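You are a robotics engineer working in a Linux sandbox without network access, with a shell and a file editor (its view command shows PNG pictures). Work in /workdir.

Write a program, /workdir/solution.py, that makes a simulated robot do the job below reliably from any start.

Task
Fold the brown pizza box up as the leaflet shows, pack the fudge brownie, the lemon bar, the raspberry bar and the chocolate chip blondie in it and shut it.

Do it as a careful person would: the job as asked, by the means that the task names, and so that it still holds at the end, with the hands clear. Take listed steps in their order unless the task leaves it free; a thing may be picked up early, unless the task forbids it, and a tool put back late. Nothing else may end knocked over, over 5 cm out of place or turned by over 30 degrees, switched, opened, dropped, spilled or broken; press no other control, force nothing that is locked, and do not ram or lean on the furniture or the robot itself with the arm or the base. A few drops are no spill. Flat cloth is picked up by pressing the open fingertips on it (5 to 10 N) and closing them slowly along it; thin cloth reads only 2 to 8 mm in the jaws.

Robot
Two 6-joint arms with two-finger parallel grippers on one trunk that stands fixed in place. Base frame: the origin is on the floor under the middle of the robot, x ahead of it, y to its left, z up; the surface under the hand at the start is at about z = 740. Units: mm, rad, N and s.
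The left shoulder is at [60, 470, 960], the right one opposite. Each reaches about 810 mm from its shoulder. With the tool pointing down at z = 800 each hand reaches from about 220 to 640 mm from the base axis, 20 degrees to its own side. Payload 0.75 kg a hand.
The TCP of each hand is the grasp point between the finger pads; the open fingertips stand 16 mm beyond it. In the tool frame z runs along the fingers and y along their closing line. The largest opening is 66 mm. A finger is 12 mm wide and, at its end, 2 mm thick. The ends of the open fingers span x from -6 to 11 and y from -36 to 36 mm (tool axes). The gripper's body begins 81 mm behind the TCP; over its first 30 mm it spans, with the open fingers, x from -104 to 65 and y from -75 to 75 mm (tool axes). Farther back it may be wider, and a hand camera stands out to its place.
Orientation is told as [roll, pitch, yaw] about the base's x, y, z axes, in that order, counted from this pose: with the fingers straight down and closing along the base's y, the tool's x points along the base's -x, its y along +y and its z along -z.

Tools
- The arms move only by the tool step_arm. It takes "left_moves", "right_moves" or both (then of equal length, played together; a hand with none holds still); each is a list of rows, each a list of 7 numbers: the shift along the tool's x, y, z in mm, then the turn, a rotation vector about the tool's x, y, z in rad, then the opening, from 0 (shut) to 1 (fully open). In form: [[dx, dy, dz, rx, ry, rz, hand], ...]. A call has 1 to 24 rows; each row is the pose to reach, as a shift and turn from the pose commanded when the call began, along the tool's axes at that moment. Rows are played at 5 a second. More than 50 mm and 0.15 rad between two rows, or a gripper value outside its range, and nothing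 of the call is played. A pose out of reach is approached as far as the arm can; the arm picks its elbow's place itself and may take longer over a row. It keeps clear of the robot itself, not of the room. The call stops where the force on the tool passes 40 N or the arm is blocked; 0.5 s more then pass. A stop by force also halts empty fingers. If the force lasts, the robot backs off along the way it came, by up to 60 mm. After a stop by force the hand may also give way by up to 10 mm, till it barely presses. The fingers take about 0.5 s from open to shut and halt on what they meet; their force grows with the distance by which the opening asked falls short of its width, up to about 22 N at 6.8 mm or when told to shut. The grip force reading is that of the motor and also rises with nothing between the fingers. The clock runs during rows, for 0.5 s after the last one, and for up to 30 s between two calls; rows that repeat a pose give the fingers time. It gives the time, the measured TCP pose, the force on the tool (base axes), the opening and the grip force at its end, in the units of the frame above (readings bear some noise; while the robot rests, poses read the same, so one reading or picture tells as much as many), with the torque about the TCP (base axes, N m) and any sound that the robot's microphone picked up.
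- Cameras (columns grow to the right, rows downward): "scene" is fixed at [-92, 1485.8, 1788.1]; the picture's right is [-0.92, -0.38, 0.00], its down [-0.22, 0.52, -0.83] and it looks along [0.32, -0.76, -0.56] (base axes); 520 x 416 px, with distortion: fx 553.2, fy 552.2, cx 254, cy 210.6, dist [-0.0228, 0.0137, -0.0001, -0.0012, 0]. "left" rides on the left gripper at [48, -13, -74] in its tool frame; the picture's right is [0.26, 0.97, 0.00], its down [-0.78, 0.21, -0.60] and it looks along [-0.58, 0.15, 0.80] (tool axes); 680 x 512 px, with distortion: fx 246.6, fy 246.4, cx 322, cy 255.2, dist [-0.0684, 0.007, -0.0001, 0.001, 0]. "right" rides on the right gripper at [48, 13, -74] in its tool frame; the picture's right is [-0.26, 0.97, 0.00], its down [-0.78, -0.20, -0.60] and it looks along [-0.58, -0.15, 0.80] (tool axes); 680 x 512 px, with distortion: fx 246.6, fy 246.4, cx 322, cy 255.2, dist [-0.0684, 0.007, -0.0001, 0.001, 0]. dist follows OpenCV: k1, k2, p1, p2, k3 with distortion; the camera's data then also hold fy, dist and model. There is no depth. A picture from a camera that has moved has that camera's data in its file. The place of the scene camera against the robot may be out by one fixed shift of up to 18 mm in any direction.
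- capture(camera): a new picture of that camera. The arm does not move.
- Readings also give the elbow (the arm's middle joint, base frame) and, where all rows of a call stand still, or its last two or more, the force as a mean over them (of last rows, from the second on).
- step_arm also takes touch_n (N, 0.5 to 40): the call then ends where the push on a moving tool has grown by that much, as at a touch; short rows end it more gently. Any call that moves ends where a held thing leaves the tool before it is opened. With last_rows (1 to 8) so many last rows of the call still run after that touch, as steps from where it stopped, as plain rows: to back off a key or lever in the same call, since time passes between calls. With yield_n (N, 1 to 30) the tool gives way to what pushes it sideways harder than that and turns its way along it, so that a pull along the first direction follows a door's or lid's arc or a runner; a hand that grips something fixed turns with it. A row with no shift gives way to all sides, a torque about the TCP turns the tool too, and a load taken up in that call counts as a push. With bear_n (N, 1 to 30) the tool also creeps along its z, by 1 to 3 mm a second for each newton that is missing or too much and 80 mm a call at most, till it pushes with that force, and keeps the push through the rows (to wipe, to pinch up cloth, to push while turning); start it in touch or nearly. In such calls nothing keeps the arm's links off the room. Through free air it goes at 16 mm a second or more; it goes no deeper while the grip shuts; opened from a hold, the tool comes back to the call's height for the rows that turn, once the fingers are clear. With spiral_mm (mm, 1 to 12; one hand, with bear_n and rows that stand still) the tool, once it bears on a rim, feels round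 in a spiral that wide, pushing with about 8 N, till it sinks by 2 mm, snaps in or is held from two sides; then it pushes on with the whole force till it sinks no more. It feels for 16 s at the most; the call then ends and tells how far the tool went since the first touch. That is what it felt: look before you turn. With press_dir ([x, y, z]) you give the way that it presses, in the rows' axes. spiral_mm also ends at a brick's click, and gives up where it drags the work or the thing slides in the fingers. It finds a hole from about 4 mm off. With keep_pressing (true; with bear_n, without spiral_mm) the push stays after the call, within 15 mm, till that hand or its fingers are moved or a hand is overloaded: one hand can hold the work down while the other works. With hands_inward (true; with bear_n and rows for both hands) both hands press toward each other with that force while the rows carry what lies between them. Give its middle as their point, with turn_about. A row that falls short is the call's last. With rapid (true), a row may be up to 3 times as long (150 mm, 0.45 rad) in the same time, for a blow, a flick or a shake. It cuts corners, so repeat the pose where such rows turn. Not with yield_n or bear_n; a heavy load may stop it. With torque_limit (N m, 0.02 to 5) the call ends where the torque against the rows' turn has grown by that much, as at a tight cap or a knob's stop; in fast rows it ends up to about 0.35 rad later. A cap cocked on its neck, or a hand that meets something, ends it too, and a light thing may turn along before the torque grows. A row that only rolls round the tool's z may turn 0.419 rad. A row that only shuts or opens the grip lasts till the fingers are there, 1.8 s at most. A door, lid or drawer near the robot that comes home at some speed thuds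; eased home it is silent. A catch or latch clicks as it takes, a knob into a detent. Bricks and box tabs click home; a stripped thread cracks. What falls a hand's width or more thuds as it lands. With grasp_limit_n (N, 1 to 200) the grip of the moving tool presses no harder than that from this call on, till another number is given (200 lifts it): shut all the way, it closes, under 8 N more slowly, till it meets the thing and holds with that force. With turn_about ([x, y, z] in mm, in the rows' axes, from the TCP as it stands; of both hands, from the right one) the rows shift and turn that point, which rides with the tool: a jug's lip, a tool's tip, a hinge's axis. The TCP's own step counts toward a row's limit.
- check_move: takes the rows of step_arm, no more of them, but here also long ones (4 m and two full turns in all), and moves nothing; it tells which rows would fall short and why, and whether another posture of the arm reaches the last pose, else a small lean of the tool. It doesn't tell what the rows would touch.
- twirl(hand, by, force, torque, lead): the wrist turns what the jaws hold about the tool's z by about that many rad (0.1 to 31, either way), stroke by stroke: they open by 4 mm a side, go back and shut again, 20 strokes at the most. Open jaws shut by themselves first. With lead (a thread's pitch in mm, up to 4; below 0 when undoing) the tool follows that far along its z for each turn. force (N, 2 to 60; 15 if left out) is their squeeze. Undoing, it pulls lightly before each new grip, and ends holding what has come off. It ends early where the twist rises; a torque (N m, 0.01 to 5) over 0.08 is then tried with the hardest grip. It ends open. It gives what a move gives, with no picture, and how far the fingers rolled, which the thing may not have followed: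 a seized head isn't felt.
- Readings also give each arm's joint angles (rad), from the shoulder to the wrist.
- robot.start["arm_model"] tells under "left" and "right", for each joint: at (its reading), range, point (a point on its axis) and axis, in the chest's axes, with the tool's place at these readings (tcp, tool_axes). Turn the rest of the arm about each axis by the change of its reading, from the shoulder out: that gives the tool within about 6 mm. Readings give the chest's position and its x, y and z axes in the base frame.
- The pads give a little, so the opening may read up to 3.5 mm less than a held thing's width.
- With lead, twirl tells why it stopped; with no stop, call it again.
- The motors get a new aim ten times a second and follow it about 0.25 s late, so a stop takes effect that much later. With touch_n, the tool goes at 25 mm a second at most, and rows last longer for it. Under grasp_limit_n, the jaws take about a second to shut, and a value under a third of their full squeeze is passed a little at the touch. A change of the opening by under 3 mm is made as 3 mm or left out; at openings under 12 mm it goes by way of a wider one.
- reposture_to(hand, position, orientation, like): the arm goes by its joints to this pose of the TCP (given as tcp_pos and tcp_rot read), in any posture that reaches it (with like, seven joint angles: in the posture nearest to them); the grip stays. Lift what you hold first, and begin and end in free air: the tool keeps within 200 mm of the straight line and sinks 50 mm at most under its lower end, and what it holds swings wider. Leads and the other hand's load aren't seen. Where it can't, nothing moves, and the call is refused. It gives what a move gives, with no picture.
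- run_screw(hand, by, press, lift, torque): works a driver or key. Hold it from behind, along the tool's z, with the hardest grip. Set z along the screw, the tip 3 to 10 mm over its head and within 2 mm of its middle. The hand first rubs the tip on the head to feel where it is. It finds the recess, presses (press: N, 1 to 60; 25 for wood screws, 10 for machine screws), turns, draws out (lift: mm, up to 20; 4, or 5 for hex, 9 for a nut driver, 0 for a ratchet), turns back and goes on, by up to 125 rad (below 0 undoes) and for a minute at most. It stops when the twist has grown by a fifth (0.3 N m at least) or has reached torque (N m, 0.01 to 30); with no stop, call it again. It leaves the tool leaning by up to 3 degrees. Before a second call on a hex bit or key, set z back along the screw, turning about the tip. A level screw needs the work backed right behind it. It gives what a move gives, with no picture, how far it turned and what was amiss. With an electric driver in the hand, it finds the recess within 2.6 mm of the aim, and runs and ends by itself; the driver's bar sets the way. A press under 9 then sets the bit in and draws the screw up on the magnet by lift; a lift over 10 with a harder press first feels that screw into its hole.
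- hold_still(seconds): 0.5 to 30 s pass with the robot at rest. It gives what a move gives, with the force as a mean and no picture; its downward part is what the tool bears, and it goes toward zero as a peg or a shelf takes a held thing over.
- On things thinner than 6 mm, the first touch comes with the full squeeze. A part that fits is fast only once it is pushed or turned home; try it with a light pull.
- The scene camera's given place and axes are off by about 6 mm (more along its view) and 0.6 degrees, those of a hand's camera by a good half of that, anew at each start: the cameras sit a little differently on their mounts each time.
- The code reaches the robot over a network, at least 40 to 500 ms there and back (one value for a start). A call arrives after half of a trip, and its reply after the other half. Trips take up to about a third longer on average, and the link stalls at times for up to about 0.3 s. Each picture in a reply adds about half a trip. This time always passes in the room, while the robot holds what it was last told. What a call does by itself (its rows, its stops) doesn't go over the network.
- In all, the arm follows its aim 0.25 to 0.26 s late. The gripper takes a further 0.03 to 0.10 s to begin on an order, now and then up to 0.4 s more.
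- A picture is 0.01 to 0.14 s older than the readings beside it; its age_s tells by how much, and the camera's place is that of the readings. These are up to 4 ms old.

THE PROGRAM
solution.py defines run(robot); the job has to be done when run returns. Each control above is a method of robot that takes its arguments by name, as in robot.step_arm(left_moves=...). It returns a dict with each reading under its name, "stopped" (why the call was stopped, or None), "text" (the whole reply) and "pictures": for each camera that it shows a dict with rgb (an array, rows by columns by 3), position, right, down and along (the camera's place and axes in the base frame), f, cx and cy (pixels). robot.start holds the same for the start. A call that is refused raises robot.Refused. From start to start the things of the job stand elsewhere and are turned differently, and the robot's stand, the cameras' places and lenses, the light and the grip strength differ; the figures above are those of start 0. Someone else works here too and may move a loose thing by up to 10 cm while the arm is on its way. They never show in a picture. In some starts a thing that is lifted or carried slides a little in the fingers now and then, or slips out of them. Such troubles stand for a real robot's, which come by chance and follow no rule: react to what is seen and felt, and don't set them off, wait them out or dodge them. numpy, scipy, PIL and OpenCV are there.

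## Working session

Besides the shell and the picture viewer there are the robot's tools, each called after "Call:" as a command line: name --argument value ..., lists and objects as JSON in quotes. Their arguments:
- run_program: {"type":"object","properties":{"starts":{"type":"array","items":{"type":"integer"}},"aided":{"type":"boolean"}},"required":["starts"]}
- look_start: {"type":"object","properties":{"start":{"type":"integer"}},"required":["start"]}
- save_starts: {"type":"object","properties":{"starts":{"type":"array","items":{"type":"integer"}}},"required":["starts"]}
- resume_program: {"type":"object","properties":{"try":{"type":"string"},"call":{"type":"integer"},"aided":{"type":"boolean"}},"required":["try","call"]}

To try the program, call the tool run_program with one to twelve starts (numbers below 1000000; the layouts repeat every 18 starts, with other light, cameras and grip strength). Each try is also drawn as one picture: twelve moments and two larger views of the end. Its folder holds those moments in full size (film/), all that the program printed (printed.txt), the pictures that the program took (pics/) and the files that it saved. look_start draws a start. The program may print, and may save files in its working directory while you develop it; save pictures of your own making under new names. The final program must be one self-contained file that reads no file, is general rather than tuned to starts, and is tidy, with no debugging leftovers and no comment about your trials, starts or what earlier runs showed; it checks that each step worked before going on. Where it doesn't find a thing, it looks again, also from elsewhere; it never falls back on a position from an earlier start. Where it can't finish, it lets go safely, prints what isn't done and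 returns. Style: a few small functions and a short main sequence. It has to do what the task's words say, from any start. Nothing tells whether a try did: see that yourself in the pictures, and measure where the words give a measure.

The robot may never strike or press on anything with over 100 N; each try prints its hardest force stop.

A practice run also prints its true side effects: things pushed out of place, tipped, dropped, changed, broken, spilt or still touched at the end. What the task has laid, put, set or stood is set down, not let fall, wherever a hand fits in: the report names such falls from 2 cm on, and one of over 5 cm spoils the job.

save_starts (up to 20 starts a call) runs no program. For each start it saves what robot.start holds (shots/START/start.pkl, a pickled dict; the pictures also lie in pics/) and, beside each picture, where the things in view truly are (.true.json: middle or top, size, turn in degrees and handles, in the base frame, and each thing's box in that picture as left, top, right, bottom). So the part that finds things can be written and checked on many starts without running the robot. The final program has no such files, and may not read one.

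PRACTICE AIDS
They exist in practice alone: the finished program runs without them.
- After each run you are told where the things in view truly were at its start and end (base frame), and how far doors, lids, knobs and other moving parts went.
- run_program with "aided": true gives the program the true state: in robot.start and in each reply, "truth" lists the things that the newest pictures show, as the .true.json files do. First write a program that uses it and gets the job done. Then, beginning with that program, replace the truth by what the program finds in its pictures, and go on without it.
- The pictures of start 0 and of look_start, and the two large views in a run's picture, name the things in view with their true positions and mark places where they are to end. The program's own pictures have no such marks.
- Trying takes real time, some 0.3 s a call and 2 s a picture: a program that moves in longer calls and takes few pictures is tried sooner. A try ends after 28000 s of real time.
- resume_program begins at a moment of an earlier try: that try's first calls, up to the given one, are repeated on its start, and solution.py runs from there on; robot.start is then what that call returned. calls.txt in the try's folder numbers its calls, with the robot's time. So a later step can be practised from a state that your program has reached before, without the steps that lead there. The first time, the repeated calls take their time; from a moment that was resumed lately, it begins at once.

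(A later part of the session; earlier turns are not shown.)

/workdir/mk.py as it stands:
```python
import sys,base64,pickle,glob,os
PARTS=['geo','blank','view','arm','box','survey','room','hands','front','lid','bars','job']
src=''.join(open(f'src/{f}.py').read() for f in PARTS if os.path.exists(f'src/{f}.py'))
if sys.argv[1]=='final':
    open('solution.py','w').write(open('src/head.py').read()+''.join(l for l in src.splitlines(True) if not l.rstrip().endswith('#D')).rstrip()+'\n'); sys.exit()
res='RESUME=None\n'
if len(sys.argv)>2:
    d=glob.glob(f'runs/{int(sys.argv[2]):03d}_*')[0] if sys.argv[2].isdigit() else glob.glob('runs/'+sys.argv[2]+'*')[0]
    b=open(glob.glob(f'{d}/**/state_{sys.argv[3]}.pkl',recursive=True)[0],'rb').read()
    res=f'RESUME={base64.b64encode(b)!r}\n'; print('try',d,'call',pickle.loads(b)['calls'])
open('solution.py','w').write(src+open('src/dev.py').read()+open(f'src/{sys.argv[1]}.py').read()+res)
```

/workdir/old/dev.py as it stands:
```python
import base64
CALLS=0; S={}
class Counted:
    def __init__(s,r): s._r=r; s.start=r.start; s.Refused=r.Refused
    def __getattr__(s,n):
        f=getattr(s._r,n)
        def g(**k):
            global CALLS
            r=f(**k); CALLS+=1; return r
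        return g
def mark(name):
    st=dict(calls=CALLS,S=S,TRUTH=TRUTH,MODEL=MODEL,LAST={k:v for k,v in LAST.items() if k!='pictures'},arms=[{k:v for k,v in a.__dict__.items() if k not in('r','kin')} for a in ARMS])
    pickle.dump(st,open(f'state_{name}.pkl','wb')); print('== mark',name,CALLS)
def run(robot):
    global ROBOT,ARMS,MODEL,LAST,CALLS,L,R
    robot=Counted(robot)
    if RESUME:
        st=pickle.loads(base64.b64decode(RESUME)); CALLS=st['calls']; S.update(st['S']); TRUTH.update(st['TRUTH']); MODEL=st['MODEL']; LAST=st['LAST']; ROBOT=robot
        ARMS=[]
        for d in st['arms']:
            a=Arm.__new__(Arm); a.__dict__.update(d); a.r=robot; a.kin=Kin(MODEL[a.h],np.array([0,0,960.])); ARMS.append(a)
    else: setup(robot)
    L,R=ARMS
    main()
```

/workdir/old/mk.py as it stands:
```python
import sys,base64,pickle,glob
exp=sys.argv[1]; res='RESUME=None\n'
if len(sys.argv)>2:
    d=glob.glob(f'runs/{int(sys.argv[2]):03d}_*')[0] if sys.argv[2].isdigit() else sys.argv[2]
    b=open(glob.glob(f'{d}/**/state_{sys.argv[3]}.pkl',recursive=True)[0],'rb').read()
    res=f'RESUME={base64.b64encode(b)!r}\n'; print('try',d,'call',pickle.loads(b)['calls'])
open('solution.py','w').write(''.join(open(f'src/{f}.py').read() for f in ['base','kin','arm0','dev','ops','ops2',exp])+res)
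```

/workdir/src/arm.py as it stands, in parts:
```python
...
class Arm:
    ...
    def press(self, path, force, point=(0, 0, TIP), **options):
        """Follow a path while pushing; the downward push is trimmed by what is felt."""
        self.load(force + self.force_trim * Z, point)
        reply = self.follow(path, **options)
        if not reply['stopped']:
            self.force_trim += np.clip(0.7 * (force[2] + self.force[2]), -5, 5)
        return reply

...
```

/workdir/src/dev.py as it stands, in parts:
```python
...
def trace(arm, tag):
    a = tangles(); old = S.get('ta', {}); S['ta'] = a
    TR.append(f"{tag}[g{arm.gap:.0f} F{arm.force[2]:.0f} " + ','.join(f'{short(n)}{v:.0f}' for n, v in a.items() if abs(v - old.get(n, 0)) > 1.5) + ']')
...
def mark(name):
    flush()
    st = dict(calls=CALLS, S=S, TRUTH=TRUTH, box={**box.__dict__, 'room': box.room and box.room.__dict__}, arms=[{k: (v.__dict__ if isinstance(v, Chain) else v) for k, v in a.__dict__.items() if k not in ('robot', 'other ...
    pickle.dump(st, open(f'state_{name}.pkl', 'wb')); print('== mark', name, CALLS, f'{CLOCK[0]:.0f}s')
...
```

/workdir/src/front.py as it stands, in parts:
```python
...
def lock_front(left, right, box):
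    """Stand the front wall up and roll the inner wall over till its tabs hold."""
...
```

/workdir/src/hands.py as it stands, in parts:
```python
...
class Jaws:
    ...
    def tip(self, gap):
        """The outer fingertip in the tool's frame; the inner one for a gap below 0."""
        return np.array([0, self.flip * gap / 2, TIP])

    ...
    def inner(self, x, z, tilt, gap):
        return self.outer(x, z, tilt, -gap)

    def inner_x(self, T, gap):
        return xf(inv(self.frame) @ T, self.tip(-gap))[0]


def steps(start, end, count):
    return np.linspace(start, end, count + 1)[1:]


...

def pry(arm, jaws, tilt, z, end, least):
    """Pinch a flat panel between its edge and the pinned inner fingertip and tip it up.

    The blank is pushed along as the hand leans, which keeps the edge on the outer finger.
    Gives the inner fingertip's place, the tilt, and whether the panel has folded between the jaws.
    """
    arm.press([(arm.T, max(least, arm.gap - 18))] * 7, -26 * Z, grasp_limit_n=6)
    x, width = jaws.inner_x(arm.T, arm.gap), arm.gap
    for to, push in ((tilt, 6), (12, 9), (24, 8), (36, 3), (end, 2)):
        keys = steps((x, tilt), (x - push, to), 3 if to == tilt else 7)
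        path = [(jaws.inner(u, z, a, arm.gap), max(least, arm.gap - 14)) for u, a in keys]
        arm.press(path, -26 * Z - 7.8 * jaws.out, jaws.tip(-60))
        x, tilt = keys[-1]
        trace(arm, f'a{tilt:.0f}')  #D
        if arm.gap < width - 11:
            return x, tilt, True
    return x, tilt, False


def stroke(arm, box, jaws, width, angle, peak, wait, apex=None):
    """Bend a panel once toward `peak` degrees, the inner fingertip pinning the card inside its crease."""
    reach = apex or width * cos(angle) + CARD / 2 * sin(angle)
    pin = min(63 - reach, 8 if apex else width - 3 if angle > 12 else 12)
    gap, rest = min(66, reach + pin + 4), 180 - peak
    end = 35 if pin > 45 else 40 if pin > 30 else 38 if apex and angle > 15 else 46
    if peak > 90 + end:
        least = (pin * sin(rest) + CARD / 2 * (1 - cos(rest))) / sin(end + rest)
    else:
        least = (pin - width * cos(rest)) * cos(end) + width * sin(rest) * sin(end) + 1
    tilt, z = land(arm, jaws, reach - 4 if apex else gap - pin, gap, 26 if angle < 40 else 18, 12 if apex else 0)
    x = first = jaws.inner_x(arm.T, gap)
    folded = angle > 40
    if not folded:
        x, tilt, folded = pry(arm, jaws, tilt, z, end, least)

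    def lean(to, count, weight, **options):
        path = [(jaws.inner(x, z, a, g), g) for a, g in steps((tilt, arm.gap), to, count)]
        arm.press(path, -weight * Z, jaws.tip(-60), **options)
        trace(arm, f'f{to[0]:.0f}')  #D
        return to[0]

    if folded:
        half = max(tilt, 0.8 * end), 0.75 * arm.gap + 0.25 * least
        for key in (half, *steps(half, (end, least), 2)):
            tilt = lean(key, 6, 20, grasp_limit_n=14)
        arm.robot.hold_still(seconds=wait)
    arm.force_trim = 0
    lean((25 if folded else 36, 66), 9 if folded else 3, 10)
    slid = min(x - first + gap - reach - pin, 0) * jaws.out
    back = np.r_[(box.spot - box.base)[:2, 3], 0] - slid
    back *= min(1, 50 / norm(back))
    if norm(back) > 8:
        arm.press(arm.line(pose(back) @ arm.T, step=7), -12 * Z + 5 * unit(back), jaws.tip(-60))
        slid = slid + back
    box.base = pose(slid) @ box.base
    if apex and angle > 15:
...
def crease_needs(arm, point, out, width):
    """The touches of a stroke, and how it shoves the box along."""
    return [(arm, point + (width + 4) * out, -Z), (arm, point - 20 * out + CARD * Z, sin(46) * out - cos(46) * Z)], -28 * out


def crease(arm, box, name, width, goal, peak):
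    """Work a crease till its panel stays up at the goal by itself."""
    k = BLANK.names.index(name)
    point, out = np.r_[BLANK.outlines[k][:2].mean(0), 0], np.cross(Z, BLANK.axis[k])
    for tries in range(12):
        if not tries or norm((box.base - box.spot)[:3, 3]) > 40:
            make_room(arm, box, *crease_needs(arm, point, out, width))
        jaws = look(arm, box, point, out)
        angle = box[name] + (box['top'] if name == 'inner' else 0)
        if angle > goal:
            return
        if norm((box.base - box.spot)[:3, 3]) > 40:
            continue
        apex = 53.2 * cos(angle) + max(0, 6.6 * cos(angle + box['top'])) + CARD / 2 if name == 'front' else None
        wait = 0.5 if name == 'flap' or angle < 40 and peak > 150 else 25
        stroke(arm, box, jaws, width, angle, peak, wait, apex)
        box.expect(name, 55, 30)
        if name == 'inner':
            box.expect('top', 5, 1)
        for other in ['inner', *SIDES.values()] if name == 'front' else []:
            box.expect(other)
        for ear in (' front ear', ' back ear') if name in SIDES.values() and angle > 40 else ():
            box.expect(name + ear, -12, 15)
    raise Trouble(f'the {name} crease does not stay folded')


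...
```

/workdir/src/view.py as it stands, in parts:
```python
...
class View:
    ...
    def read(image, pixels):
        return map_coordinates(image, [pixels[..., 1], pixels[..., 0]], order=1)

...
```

```bash
cd /workdir && python - <<'E'
s=open('src/hands.py').read()
i=s.index('def pry('); j=s.index('def stroke(')
s=s[:i]+'''def pry(arm, jaws, tilt, z, angle, end, least):
    """Pinch a low panel between its edge and the pinned inner fingertip and tip it up.

    The blank is pushed along a little as the hand leans, which keeps the edge on the outer finger.
    Gives the inner fingertip's place, the tilt, and whether the panel has folded between the jaws.
    """
    def pinch():
        arm.press([(arm.T, max(least, arm.gap - 18))] * 7, -26 * Z, grasp_limit_n=6)

    def rock(to, rows, squeeze=14):
        x = jaws.inner_x(arm.T, arm.gap)
        keys = steps((x, tilt), (x - 0.3 * max(to - tilt, 0) - (squeeze > 0 > tilt), to), rows)
        path = [(jaws.inner(u, z, a, arm.gap), max(least, arm.gap - squeeze)) for u, a in keys]
        arm.press(path, -26 * Z - squeeze / 4 * jaws.out, jaws.tip(-60), grasp_limit_n=7.5)
        return to

    if angle < 3:  # Lifted a hair, the edge stays up by a millimetre, and the finger gets a deeper hold.
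        level, wide = tilt, arm.gap
        pinch()
        tilt = rock(level + 2, 3)
        arm.press([(arm.T, min(wide + 3, 66))] * 4, -26 * Z)
        tilt = rock(level - 0.2, 3, 0)
    pinch()
    width = arm.gap
    stiff = [(a, 1) for a in np.arange(9, 20, 1.5)] if angle < 6 else [(15, 5)]
    for to, rows in [(2.5, 4), (7.5, 4), *stiff, (24, 6), (36, 9), (end, 7)]:
        tilt = rock(to, rows)
        if rows > 1: trace(arm, f'a{tilt:.0f}')  #D
        if arm.gap < width - 11:
            break
    return jaws.inner_x(arm.T, arm.gap), tilt, arm.gap < width - 11 and angle + tilt > 29


'''+s[j:]
s=s.replace("x, tilt, folded = pry(arm, jaws, tilt, z, end, least)","x, tilt, folded = pry(arm, jaws, tilt, z, angle, end, least)")
s=s.replace("lean((25 if folded else 36, 66), 9 if folded else 3, 10)","lean((25 if folded else min(tilt, 36), 66), 9 if folded else 3, 10)")
s=s.replace("-28 * out","-20 * out").replace("for tries in range(12):","for tries in range(16):")
open('src/hands.py','w').write(s)
E
cat > src/e2.py <<'E'
def main():
    crease(L,box,'inner',52.3,84,146); mark('inner')
    crease(L,box,'front',60,46,94); mark('front')
    lock_front(L,R,box); mark('lock')
E
python mk.py e2 084_start3 ears
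```

```text
try runs/084_start3 call 511
```

Call:
resume_program --try "runs/084_start3" --call 511 --aided true

```text
start 3: the program ran to its end; ended at 1459 s after 283 calls; force stops 2, the hardest at 47 N; side effects: bake box is still touched; picture: runs/096_start3/film.png
truly, at the start (base frame, mm): brown pizza box middle [510.0, 313.0, 741.0], turned -3.0 degrees; fudge brownie middle [438.0, -100.0, 754.0], turned -56.0 degrees; brown pizza box inside top [510.0, 314.0, 743.0], turned -3.0 degrees; lemon bar middle [477.0, -164.0, 754.0], turned -58.0 degrees; raspberry bar middle [532.0, -43.0, 754.0], turned -60.0 degrees; chocolate chip blondie middle [571.0, -107.0, 754.0], turned -62.0 degrees; brown pizza box left front ear middle [385.0, 197.0, 741.0], turned to -0.0 degrees (shut 90.0, open 0.0); brown pizza box left side middle [392.0, 320.0, 741.0], turned to 0.0 degrees (shut 90.0, open 0.0); brown pizza box front wall middle [503.0, 190.0, 741.0], turned to -0.0 degrees (shut 90.0, open 0.0); brown pizza box wall top middle [501.0, 160.0, 741.0], turned to -0.0 degrees (shut 90.0, open 0.0); brown pizza box inner wall middle [499.0, 130.0, 741.0], turned to -0.0 degrees (shut 90.0, open 0.0); small baking sheet middle [505.0, -103.0, 746.0], turned -59.0 degrees; air vent middle [460.0, -295.0, 751.0], turned -90.0 degrees; handle ring middle [375.0, -350.0, 757.0], turned -90.0 degrees; brown pizza box left back ear middle [400.0, 442.0, 741.0], turned to 0.0 degrees (shut 90.0, open 0.0); bottle nipple middle [450.0, -380.0, 758.0], turned -90.0 degrees
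truly, at the end (base frame, mm): brown pizza box middle [463.0, 303.0, 741.0], turned -7.0 degrees; fudge brownie middle [438.0, -100.0, 754.0], turned -56.0 degrees; brown pizza box inside top [463.0, 305.0, 743.0], turned -7.0 degrees; lemon bar middle [477.0, -164.0, 754.0], turned -58.0 degrees; raspberry bar middle [532.0, -43.0, 754.0], turned -60.0 degrees; chocolate chip blondie middle [571.0, -107.0, 754.0], turned -62.0 degrees; brown pizza box left front ear middle [331.0, 196.0, 742.0], turned to 0.3 degrees (shut 90.0, open 0.0); brown pizza box wall top middle [447.0, 174.0, 787.0], turned to 0.9 degrees (shut 90.0, open 0.0); brown pizza box left side middle [346.0, 317.0, 742.0], turned to 0.0 degrees (shut 90.0, open 0.0); brown pizza box front wall middle [449.0, 192.0, 763.0], turned to 53.9 degrees (shut 90.0, open 0.0); brown pizza box inner wall middle [449.0, 193.0, 806.0], turned to 87.2 degrees (shut 90.0, open 0.0); brown pizza box back wall middle [478.0, 426.0, 741.0], turned to 0.0 degrees (shut 90.0, open 0.0); brown pizza box left back ear middle [361.0, 439.0, 742.0], turned to 0.4 degrees (shut 90.0, open 0.0); brown pizza box right side middle [580.0, 289.0, 742.0], turned to 0.1 degrees (shut 90.0, open 0.0); brown pizza box right back ear middle [595.0, 410.0, 742.0], turned to 0.6 degrees (shut 90.0, open 0.0); brown pizza box right front ear middle [565.0, 167.0, 742.0], turned to 0.2 degrees (shut 90.0, open 0.0)
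truly, parts that move: brown pizza box left front ear turns from 90 (shut) to 0 (open) degrees: -0 at the start, -0 to 0.5 on the way, 0.3 at the end; brown pizza box left side turns from 90 (shut) to 0 (open) degrees: 0 at the start, -0.1 to 0.7 on the way, 0 at the end; brown pizza box front wall turns from 90 (shut) to 0 (open) degrees: -0 at the start, -0.1 to 93.7 on the way, 53.9 at the end; brown pizza box wall top turns from 90 (shut) to 0 (open) degrees: -0 at the start, -0.1 to 14.6 on the way, 0.9 at the end; brown pizza box inner wall turns from 90 (shut) to 0 (open) degrees: -0 at the start, -0 to 146.3 on the way, 87.2 at the end; brown pizza box left back ear turns from 90 (shut) to 0 (open) degrees: 0 at the start, 0 to 0.8 on the way, 0.4 at the end; brown pizza box left lid wing turns from 90 (shut) to 0 (open) degrees: 0 at the start, 0 to 0.1 on the way, 0.1 at the end; brown pizza box lid turns from 90 (shut) to 0 (open) degrees: 0 at the start, 0 to 0 on the way, 0 at the end
] -7 sh0.64 err [0.2 2.6] 0.4 fr50(54) to7(1) in84(87) le61(0) lfe71(0) lbe66(0) ri70(0) rfe98(0) rbe75(1)
701 1324s  [465 303] -7 sh0.57 err [0.7 2. ] 0.5 fr52 to6(1) in83(87) le75(0) lfe71(0) lbe66(0) ri68(0) rfe101(0) rbe72(1)
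   plan 0.5 82.1 [420. 240.] -5 -1
704 1328s LOST [465 303] -7 sh0.52 err [0.7 2. ] 0.5 fr52 to6(1) in83(87) le75(0) lfe71(0) lbe66(0) ri68(0) rfe101(0) rbe72(1)
707 1332s  [464 302] -7 sh0.56 err [-0.3  0.6] 0.3 fr54 to5(1) in82(87) le69(0) lfe70(0) lbe66(0) ri84(0) rfe101(0) rbe72(1)
     wall[g0 F-2 ]
718 1349s LOST [420 240] -5 sh0.44 err [-43.2 -61.3] 2.5 fr54 to5(1) in82(87) le88(0) lfe70(0) lbe66(0) ri84(0) rfe101(0) rbe72(1)
721 1353s  [464 302] -7 sh0.57 err [-0.1  1.3] 0.4 fr53 to4(1) in83(87) le71(0) lfe70(0) lbe65(0) ri93(0) rfe95(0) rbe72(1)
724 1356s  [464 302] -7 sh0.57 err [0.4 1.4] 0.4 fr52 to5(1) in84(87) le66(0) lfe70(0) lbe64(0) ri74(0) rfe95(0) rbe71(1)
   plan 0.5 79.7 [420. 240.] -5 -1
727 1360s  [464 302] -7 sh0.56 err [0.2 1. ] 0.5 fr51(54) to6(1) in85 le63(0) lfe68(0) lbe60(0) ri69(0) rfe95(0) rbe65(1)
     wall[g0 F-1 ]
738 1376s  [464 302] -7 sh0.57 err [0.  1.6] 0.5 fr51(54) to4(1) in84(87) le68(0) lfe67(0) lbe59(0) ri67(0) rfe95(0) rbe62(1)
741 1380s LOST [464 302] -7 sh0.51 err [0.  1.6] 0.5 fr51(54) to4(1) in84(87) le68(0) lfe67(0) lbe59(0) ri67(0) rfe95(0) rbe62(1)
744 1384s  [464 302] -7 sh0.58 err [0.  1.5] 0.3 fr52 to4(1) in84(87) le62(0) lfe61(0) lbe55(0) ri72(0) rfe95(0) rbe60(1)
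   plan 0.5 80.5 [420. 240.] -5 1
747 1388s  [464 302] -7 sh0.60 err [-0.1  1.2] 0.4 fr52 to5(1) in85 le61(0) lfe60(0) lbe51(0) ri68(0) rfe102(0) rbe57(1)
     wall[g0 F-2 ]
758 1404s  [464 303] -7 sh0.62 err [0.  2.5] 0.4 fr51(54) to5(1) in85 le61(0) lfe59(0) lbe47(0) ri68(0) rfe105(0) rbe53(1)
761 1408s  [464 302] -7 sh0.56 err [0.5 1.3] 0.5 fr52 to4(1) in84(87) le76(0) lfe60(0) lbe47(0) ri67(0) rfe107(0) rbe50(1)
764 1411s LOST [464 302] -7 sh0.52 err [0.5 1.3] 0.5 fr52 to4(1) in84(87) le76(0) lfe60(0) lbe47(0) ri67(0) rfe107(0) rbe50(1)
767 1415s  [464 302] -7 sh0.55 err [0.2 1.3] 0.3 fr53 to4(1) in84(87) le67(0) lfe54(0) lbe46(0) ri66(0) rfe107(0) rbe37(1)
     wall[g23 F1 ]
776 1429s  [463 301] -7 sh0.56 err [-0.6  0.4] 0.4 fr52 to5(1) in85 le69(0) lfe53(0) lbe45(0) ri67(0) rfe112(0) rbe37(1)
     wall[g20 F-1 ]
== mark square 782 1439s
785 1443s  [463 302] -7 sh0.67 err [-0.4  1.4] 0.6 fr52 to4(1) in84(87) le66(0) lfe56(0) lbe43(0) ri94(0) rfe112(0) rbe36(1)
TROUBLE the right hand cannot reach [371. 184. 789.]
```

```bash
cd /workdir && head -60 runs/096_start3/printed.txt | cut -c1-230; python mk.py e1
```

```text
514 982s  [457 299] -8 sh0.56 err [0.3 0.9] 0.8 le72(0) lfe72(0) lbe75 ri63(0) rfe80(0) rbe82(1)
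     a2[g62 F28 to3,in3,lbe0] a8[g62 F25 to6,in6] a24[g60 F27 to15,in17] a36[g59 F24 in32] a46[g56 F24 to10,in48] f36[g65 F10 to0,in20]
551 1033s LOST [460 286] -8 sh0.46 err [-1.1 -2. ] -0.2 to5(0) in55(20) le72(0) lfe72(0) lbe75(0) ri63(0) rfe80(0) rbe82(1)
554 1038s LOST [460 286] -8 sh0.50 err [-1.1 -2. ] -0.2 to5(0) in55(20) le72(0) lfe72(0) lbe75(0) ri63(0) rfe80(0) rbe82(1)
557 1042s  [461 287] -7 sh0.56 err [-0.3 -0.8] 0.6 to5(0) in16(20) le69(0) lfe71(0) lbe73(0) ri65(0) rfe82(0) rbe83(1)
     a2[g58 F24 in24] a8[g57 F28 in30] a15[g56 F26 to5,in37] a24[g54 F24 to8,in47] a36[g51 F21 in62] a46[g46 F26 to1,in83] f46[g43 F28 in85] f46[g38 F30 in88] f46[g30 F31 in95] f25[g65 F16 in87]
587 1126s LOST [462 291] -7 sh0.44 err [ 0.1 -0.2] 0.6 to5(1) in55(87) le69(0) lfe71(0) lbe73(0) ri65(0) rfe82(0) rbe83(1)
590 1131s  [462 291] -7 sh0.65 err [0.  0.1] 0.6 to5(1) in81(87) le68(0) lfe74(0) lbe76(0) ri66(0) rfe85(0) rbe83(1)
== mark inner 590 1131s
593 1135s  [462 291] -7 sh0.62 err [0.2 0.1] 0.6 to6(1) in82(87) le67(0) lfe72(0) lbe76(0) ri66(0) rfe90(0) rbe82(1)
     a2[g63 F21 fr6] a8[g63 F27 fr12] a24[g61 F25 fr29,in96] a36[g60 F25 fr40] a46[g60 F27 fr51] f36[g65 F9 fr22,to2,in94]
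632 1192s  [465 301] -7 sh0.65 err [0.1 0.8] 0.3 fr20 to6(2) in84(87) le60(0) lfe71(0) lbe75(0) ri67(0) rfe90(0) rbe81(1)
     a2[g65 F25 fr28] a8[g64 F27 fr35] a15[g62 F24 fr44] a24[g60 F20 fr55] a36[g56 F25 fr71] a38[g55 F26 fr74]
   ! 654 ['stopped in row 1 (left hand): the force on the tool passed its limit at 47 N (the readings are from after the stop); the commanded pose is now the measured one']
     f36[g59 F8 fr69]
660 1236s  [463 299] -7 sh0.67 err [-0.8 -2.2] 0.3 fr41(38) to6(1) in78(87) le61(0) lfe71(0) lbe74(0) ri64(0) rfe92(0) rbe80(1)
     f30[g55 F23 fr71] f34[g48 F23 fr82] f38[g40 F20 fr93] f25[g65 F6 fr54]
684 1296s  [464 303] -7 sh0.69 err [0. 2.] 0.3 fr51(54) to7(1) in83(87) le61(0) lfe71(0) lbe72(0) ri66(0) rfe92(0) rbe78(1)
== mark front 684 1296s
   plan 0.5 81.5 [420. 240.] -5 1
687 1303s  [464 303] -7 sh0.59 err [-0.   1.7] 0.4 fr51(54) to7(1) in84(87) le61(0) lfe71(0) lbe69(0) ri66(0) rfe89(0) rbe76(1)
     wall[g0 F-2 ]
698 1320s  [464 303] -7 sh0.64 err [0.2 2.6] 0.4 fr50(54) to7(1) in84(87) le61(0) lfe71(0) lbe66(0) ri70(0) rfe98(0) rbe75(1)
701 1324s  [465 303] -7 sh0.57 err [0.7 2. ] 0.5 fr52 to6(1) in83(87) le75(0) lfe71(0) lbe66(0) ri68(0) rfe101(0) rbe72(1)
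   plan 0.5 82.1 [420. 240.] -5 -1
704 1328s LOST [465 303] -7 sh0.52 err [0.7 2. ] 0.5 fr52 to6(1) in83(87) le75(0) lfe71(0) lbe66(0) ri68(0) rfe101(0) rbe72(1)
707 1332s  [464 302] -7 sh0.56 err [-0.3  0.6] 0.3 fr54 to5(1) in82(87) le69(0) lfe70(0) lbe66(0) ri84(0) rfe101(0) rbe72(1)
     wall[g0 F-2 ]
718 1349s LOST [420 240] -5 sh0.44 err [-43.2 -61.3] 2.5 fr54 to5(1) in82(87) le88(0) lfe70(0) lbe66(0) ri84(0) rfe101(0) rbe72(1)
721 1353s  [464 302] -7 sh0.57 err [-0.1  1.3] 0.4 fr53 to4(1) in83(87) le71(0) lfe70(0) lbe65(0) ri93(0) rfe95(0) rbe72(1)
724 1356s  [464 302] -7 sh0.57 err [0.4 1.4] 0.4 fr52 to5(1) in84(87) le66(0) lfe70(0) lbe64(0) ri74(0) rfe95(0) rbe71(1)
   plan 0.5 79.7 [420. 240.] -5 -1
727 1360s  [464 302] -7 sh0.56 err [0.2 1. ] 0.5 fr51(54) to6(1) in85 le63(0) lfe68(0) lbe60(0) ri69(0) rfe95(0) rbe65(1)
     wall[g0 F-1 ]
738 1376s  [464 302] -7 sh0.57 err [0.  1.6] 0.5 fr51(54) to4(1) in84(87) le68(0) lfe67(0) lbe59(0) ri67(0) rfe95(0) rbe62(1)
741 1380s LOST [464 302] -7 sh0.51 err [0.  1.6] 0.5 fr51(54) to4(1) in84(87) le68(0) lfe67(0) lbe59(0) ri67(0) rfe95(0) rbe62(1)
744 1384s  [464 302] -7 sh0.58 err [0.  1.5] 0.3 fr52 to4(1) in84(87) le62(0) lfe61(0) lbe55(0) ri72(0) rfe95(0) rbe60(1)
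   plan 0.5 80.5 [420. 240.] -5 1
747 1388s  [464 302] -7 sh0.60 err [-0.1  1.2] 0.4 fr52 to5(1) in85 le61(0) lfe60(0) lbe51(0) ri68(0) rfe102(0) rbe57(1)
     wall[g0 F-2 ]
758 1404s  [464 303] -7 sh0.62 err [0.  2.5] 0.4 fr51(54) to5(1) in85 le61(0) lfe59(0) lbe47(0) ri68(0) rfe105(0) rbe53(1)
761 1408s  [464 302] -7 sh0.56 err [0.5 1.3] 0.5 fr52 to4(1) in84(87) le76(0) lfe60(0) lbe47(0) ri67(0) rfe107(0) rbe50(1)
764 1411s LOST [464 302] -7 sh0.52 err [0.5 1.3] 0.5 fr52 to4(1) in84(87) le76(0) lfe60(0) lbe47(0) ri67(0) rfe107(0) rbe50(1)
767 1415s  [464 302] -7 sh0.55 err [0.2 1.3] 0.3 fr53 to4(1) in84(87) le67(0) lfe54(0) lbe46(0) ri66(0) rfe107(0) rbe37(1)
     wall[g23 F1 ]
776 1429s  [463 301] -7 sh0.56 err [-0.6  0.4] 0.4 fr52 to5(1) in85 le69(0) lfe53(0) lbe45(0) ri67(0) rfe112(0) rbe37(1)
     wall[g20 F-1 ]
== mark square 782 1439s
785 1443s  [463 302] -7 sh0.67 err [-0.4  1.4] 0.6 fr52 to4(1) in84(87) le66(0) lfe56(0) lbe43(0) ri94(0) rfe112(0) rbe36(1)
TROUBLE the right hand cannot reach [371. 184. 789.]
```

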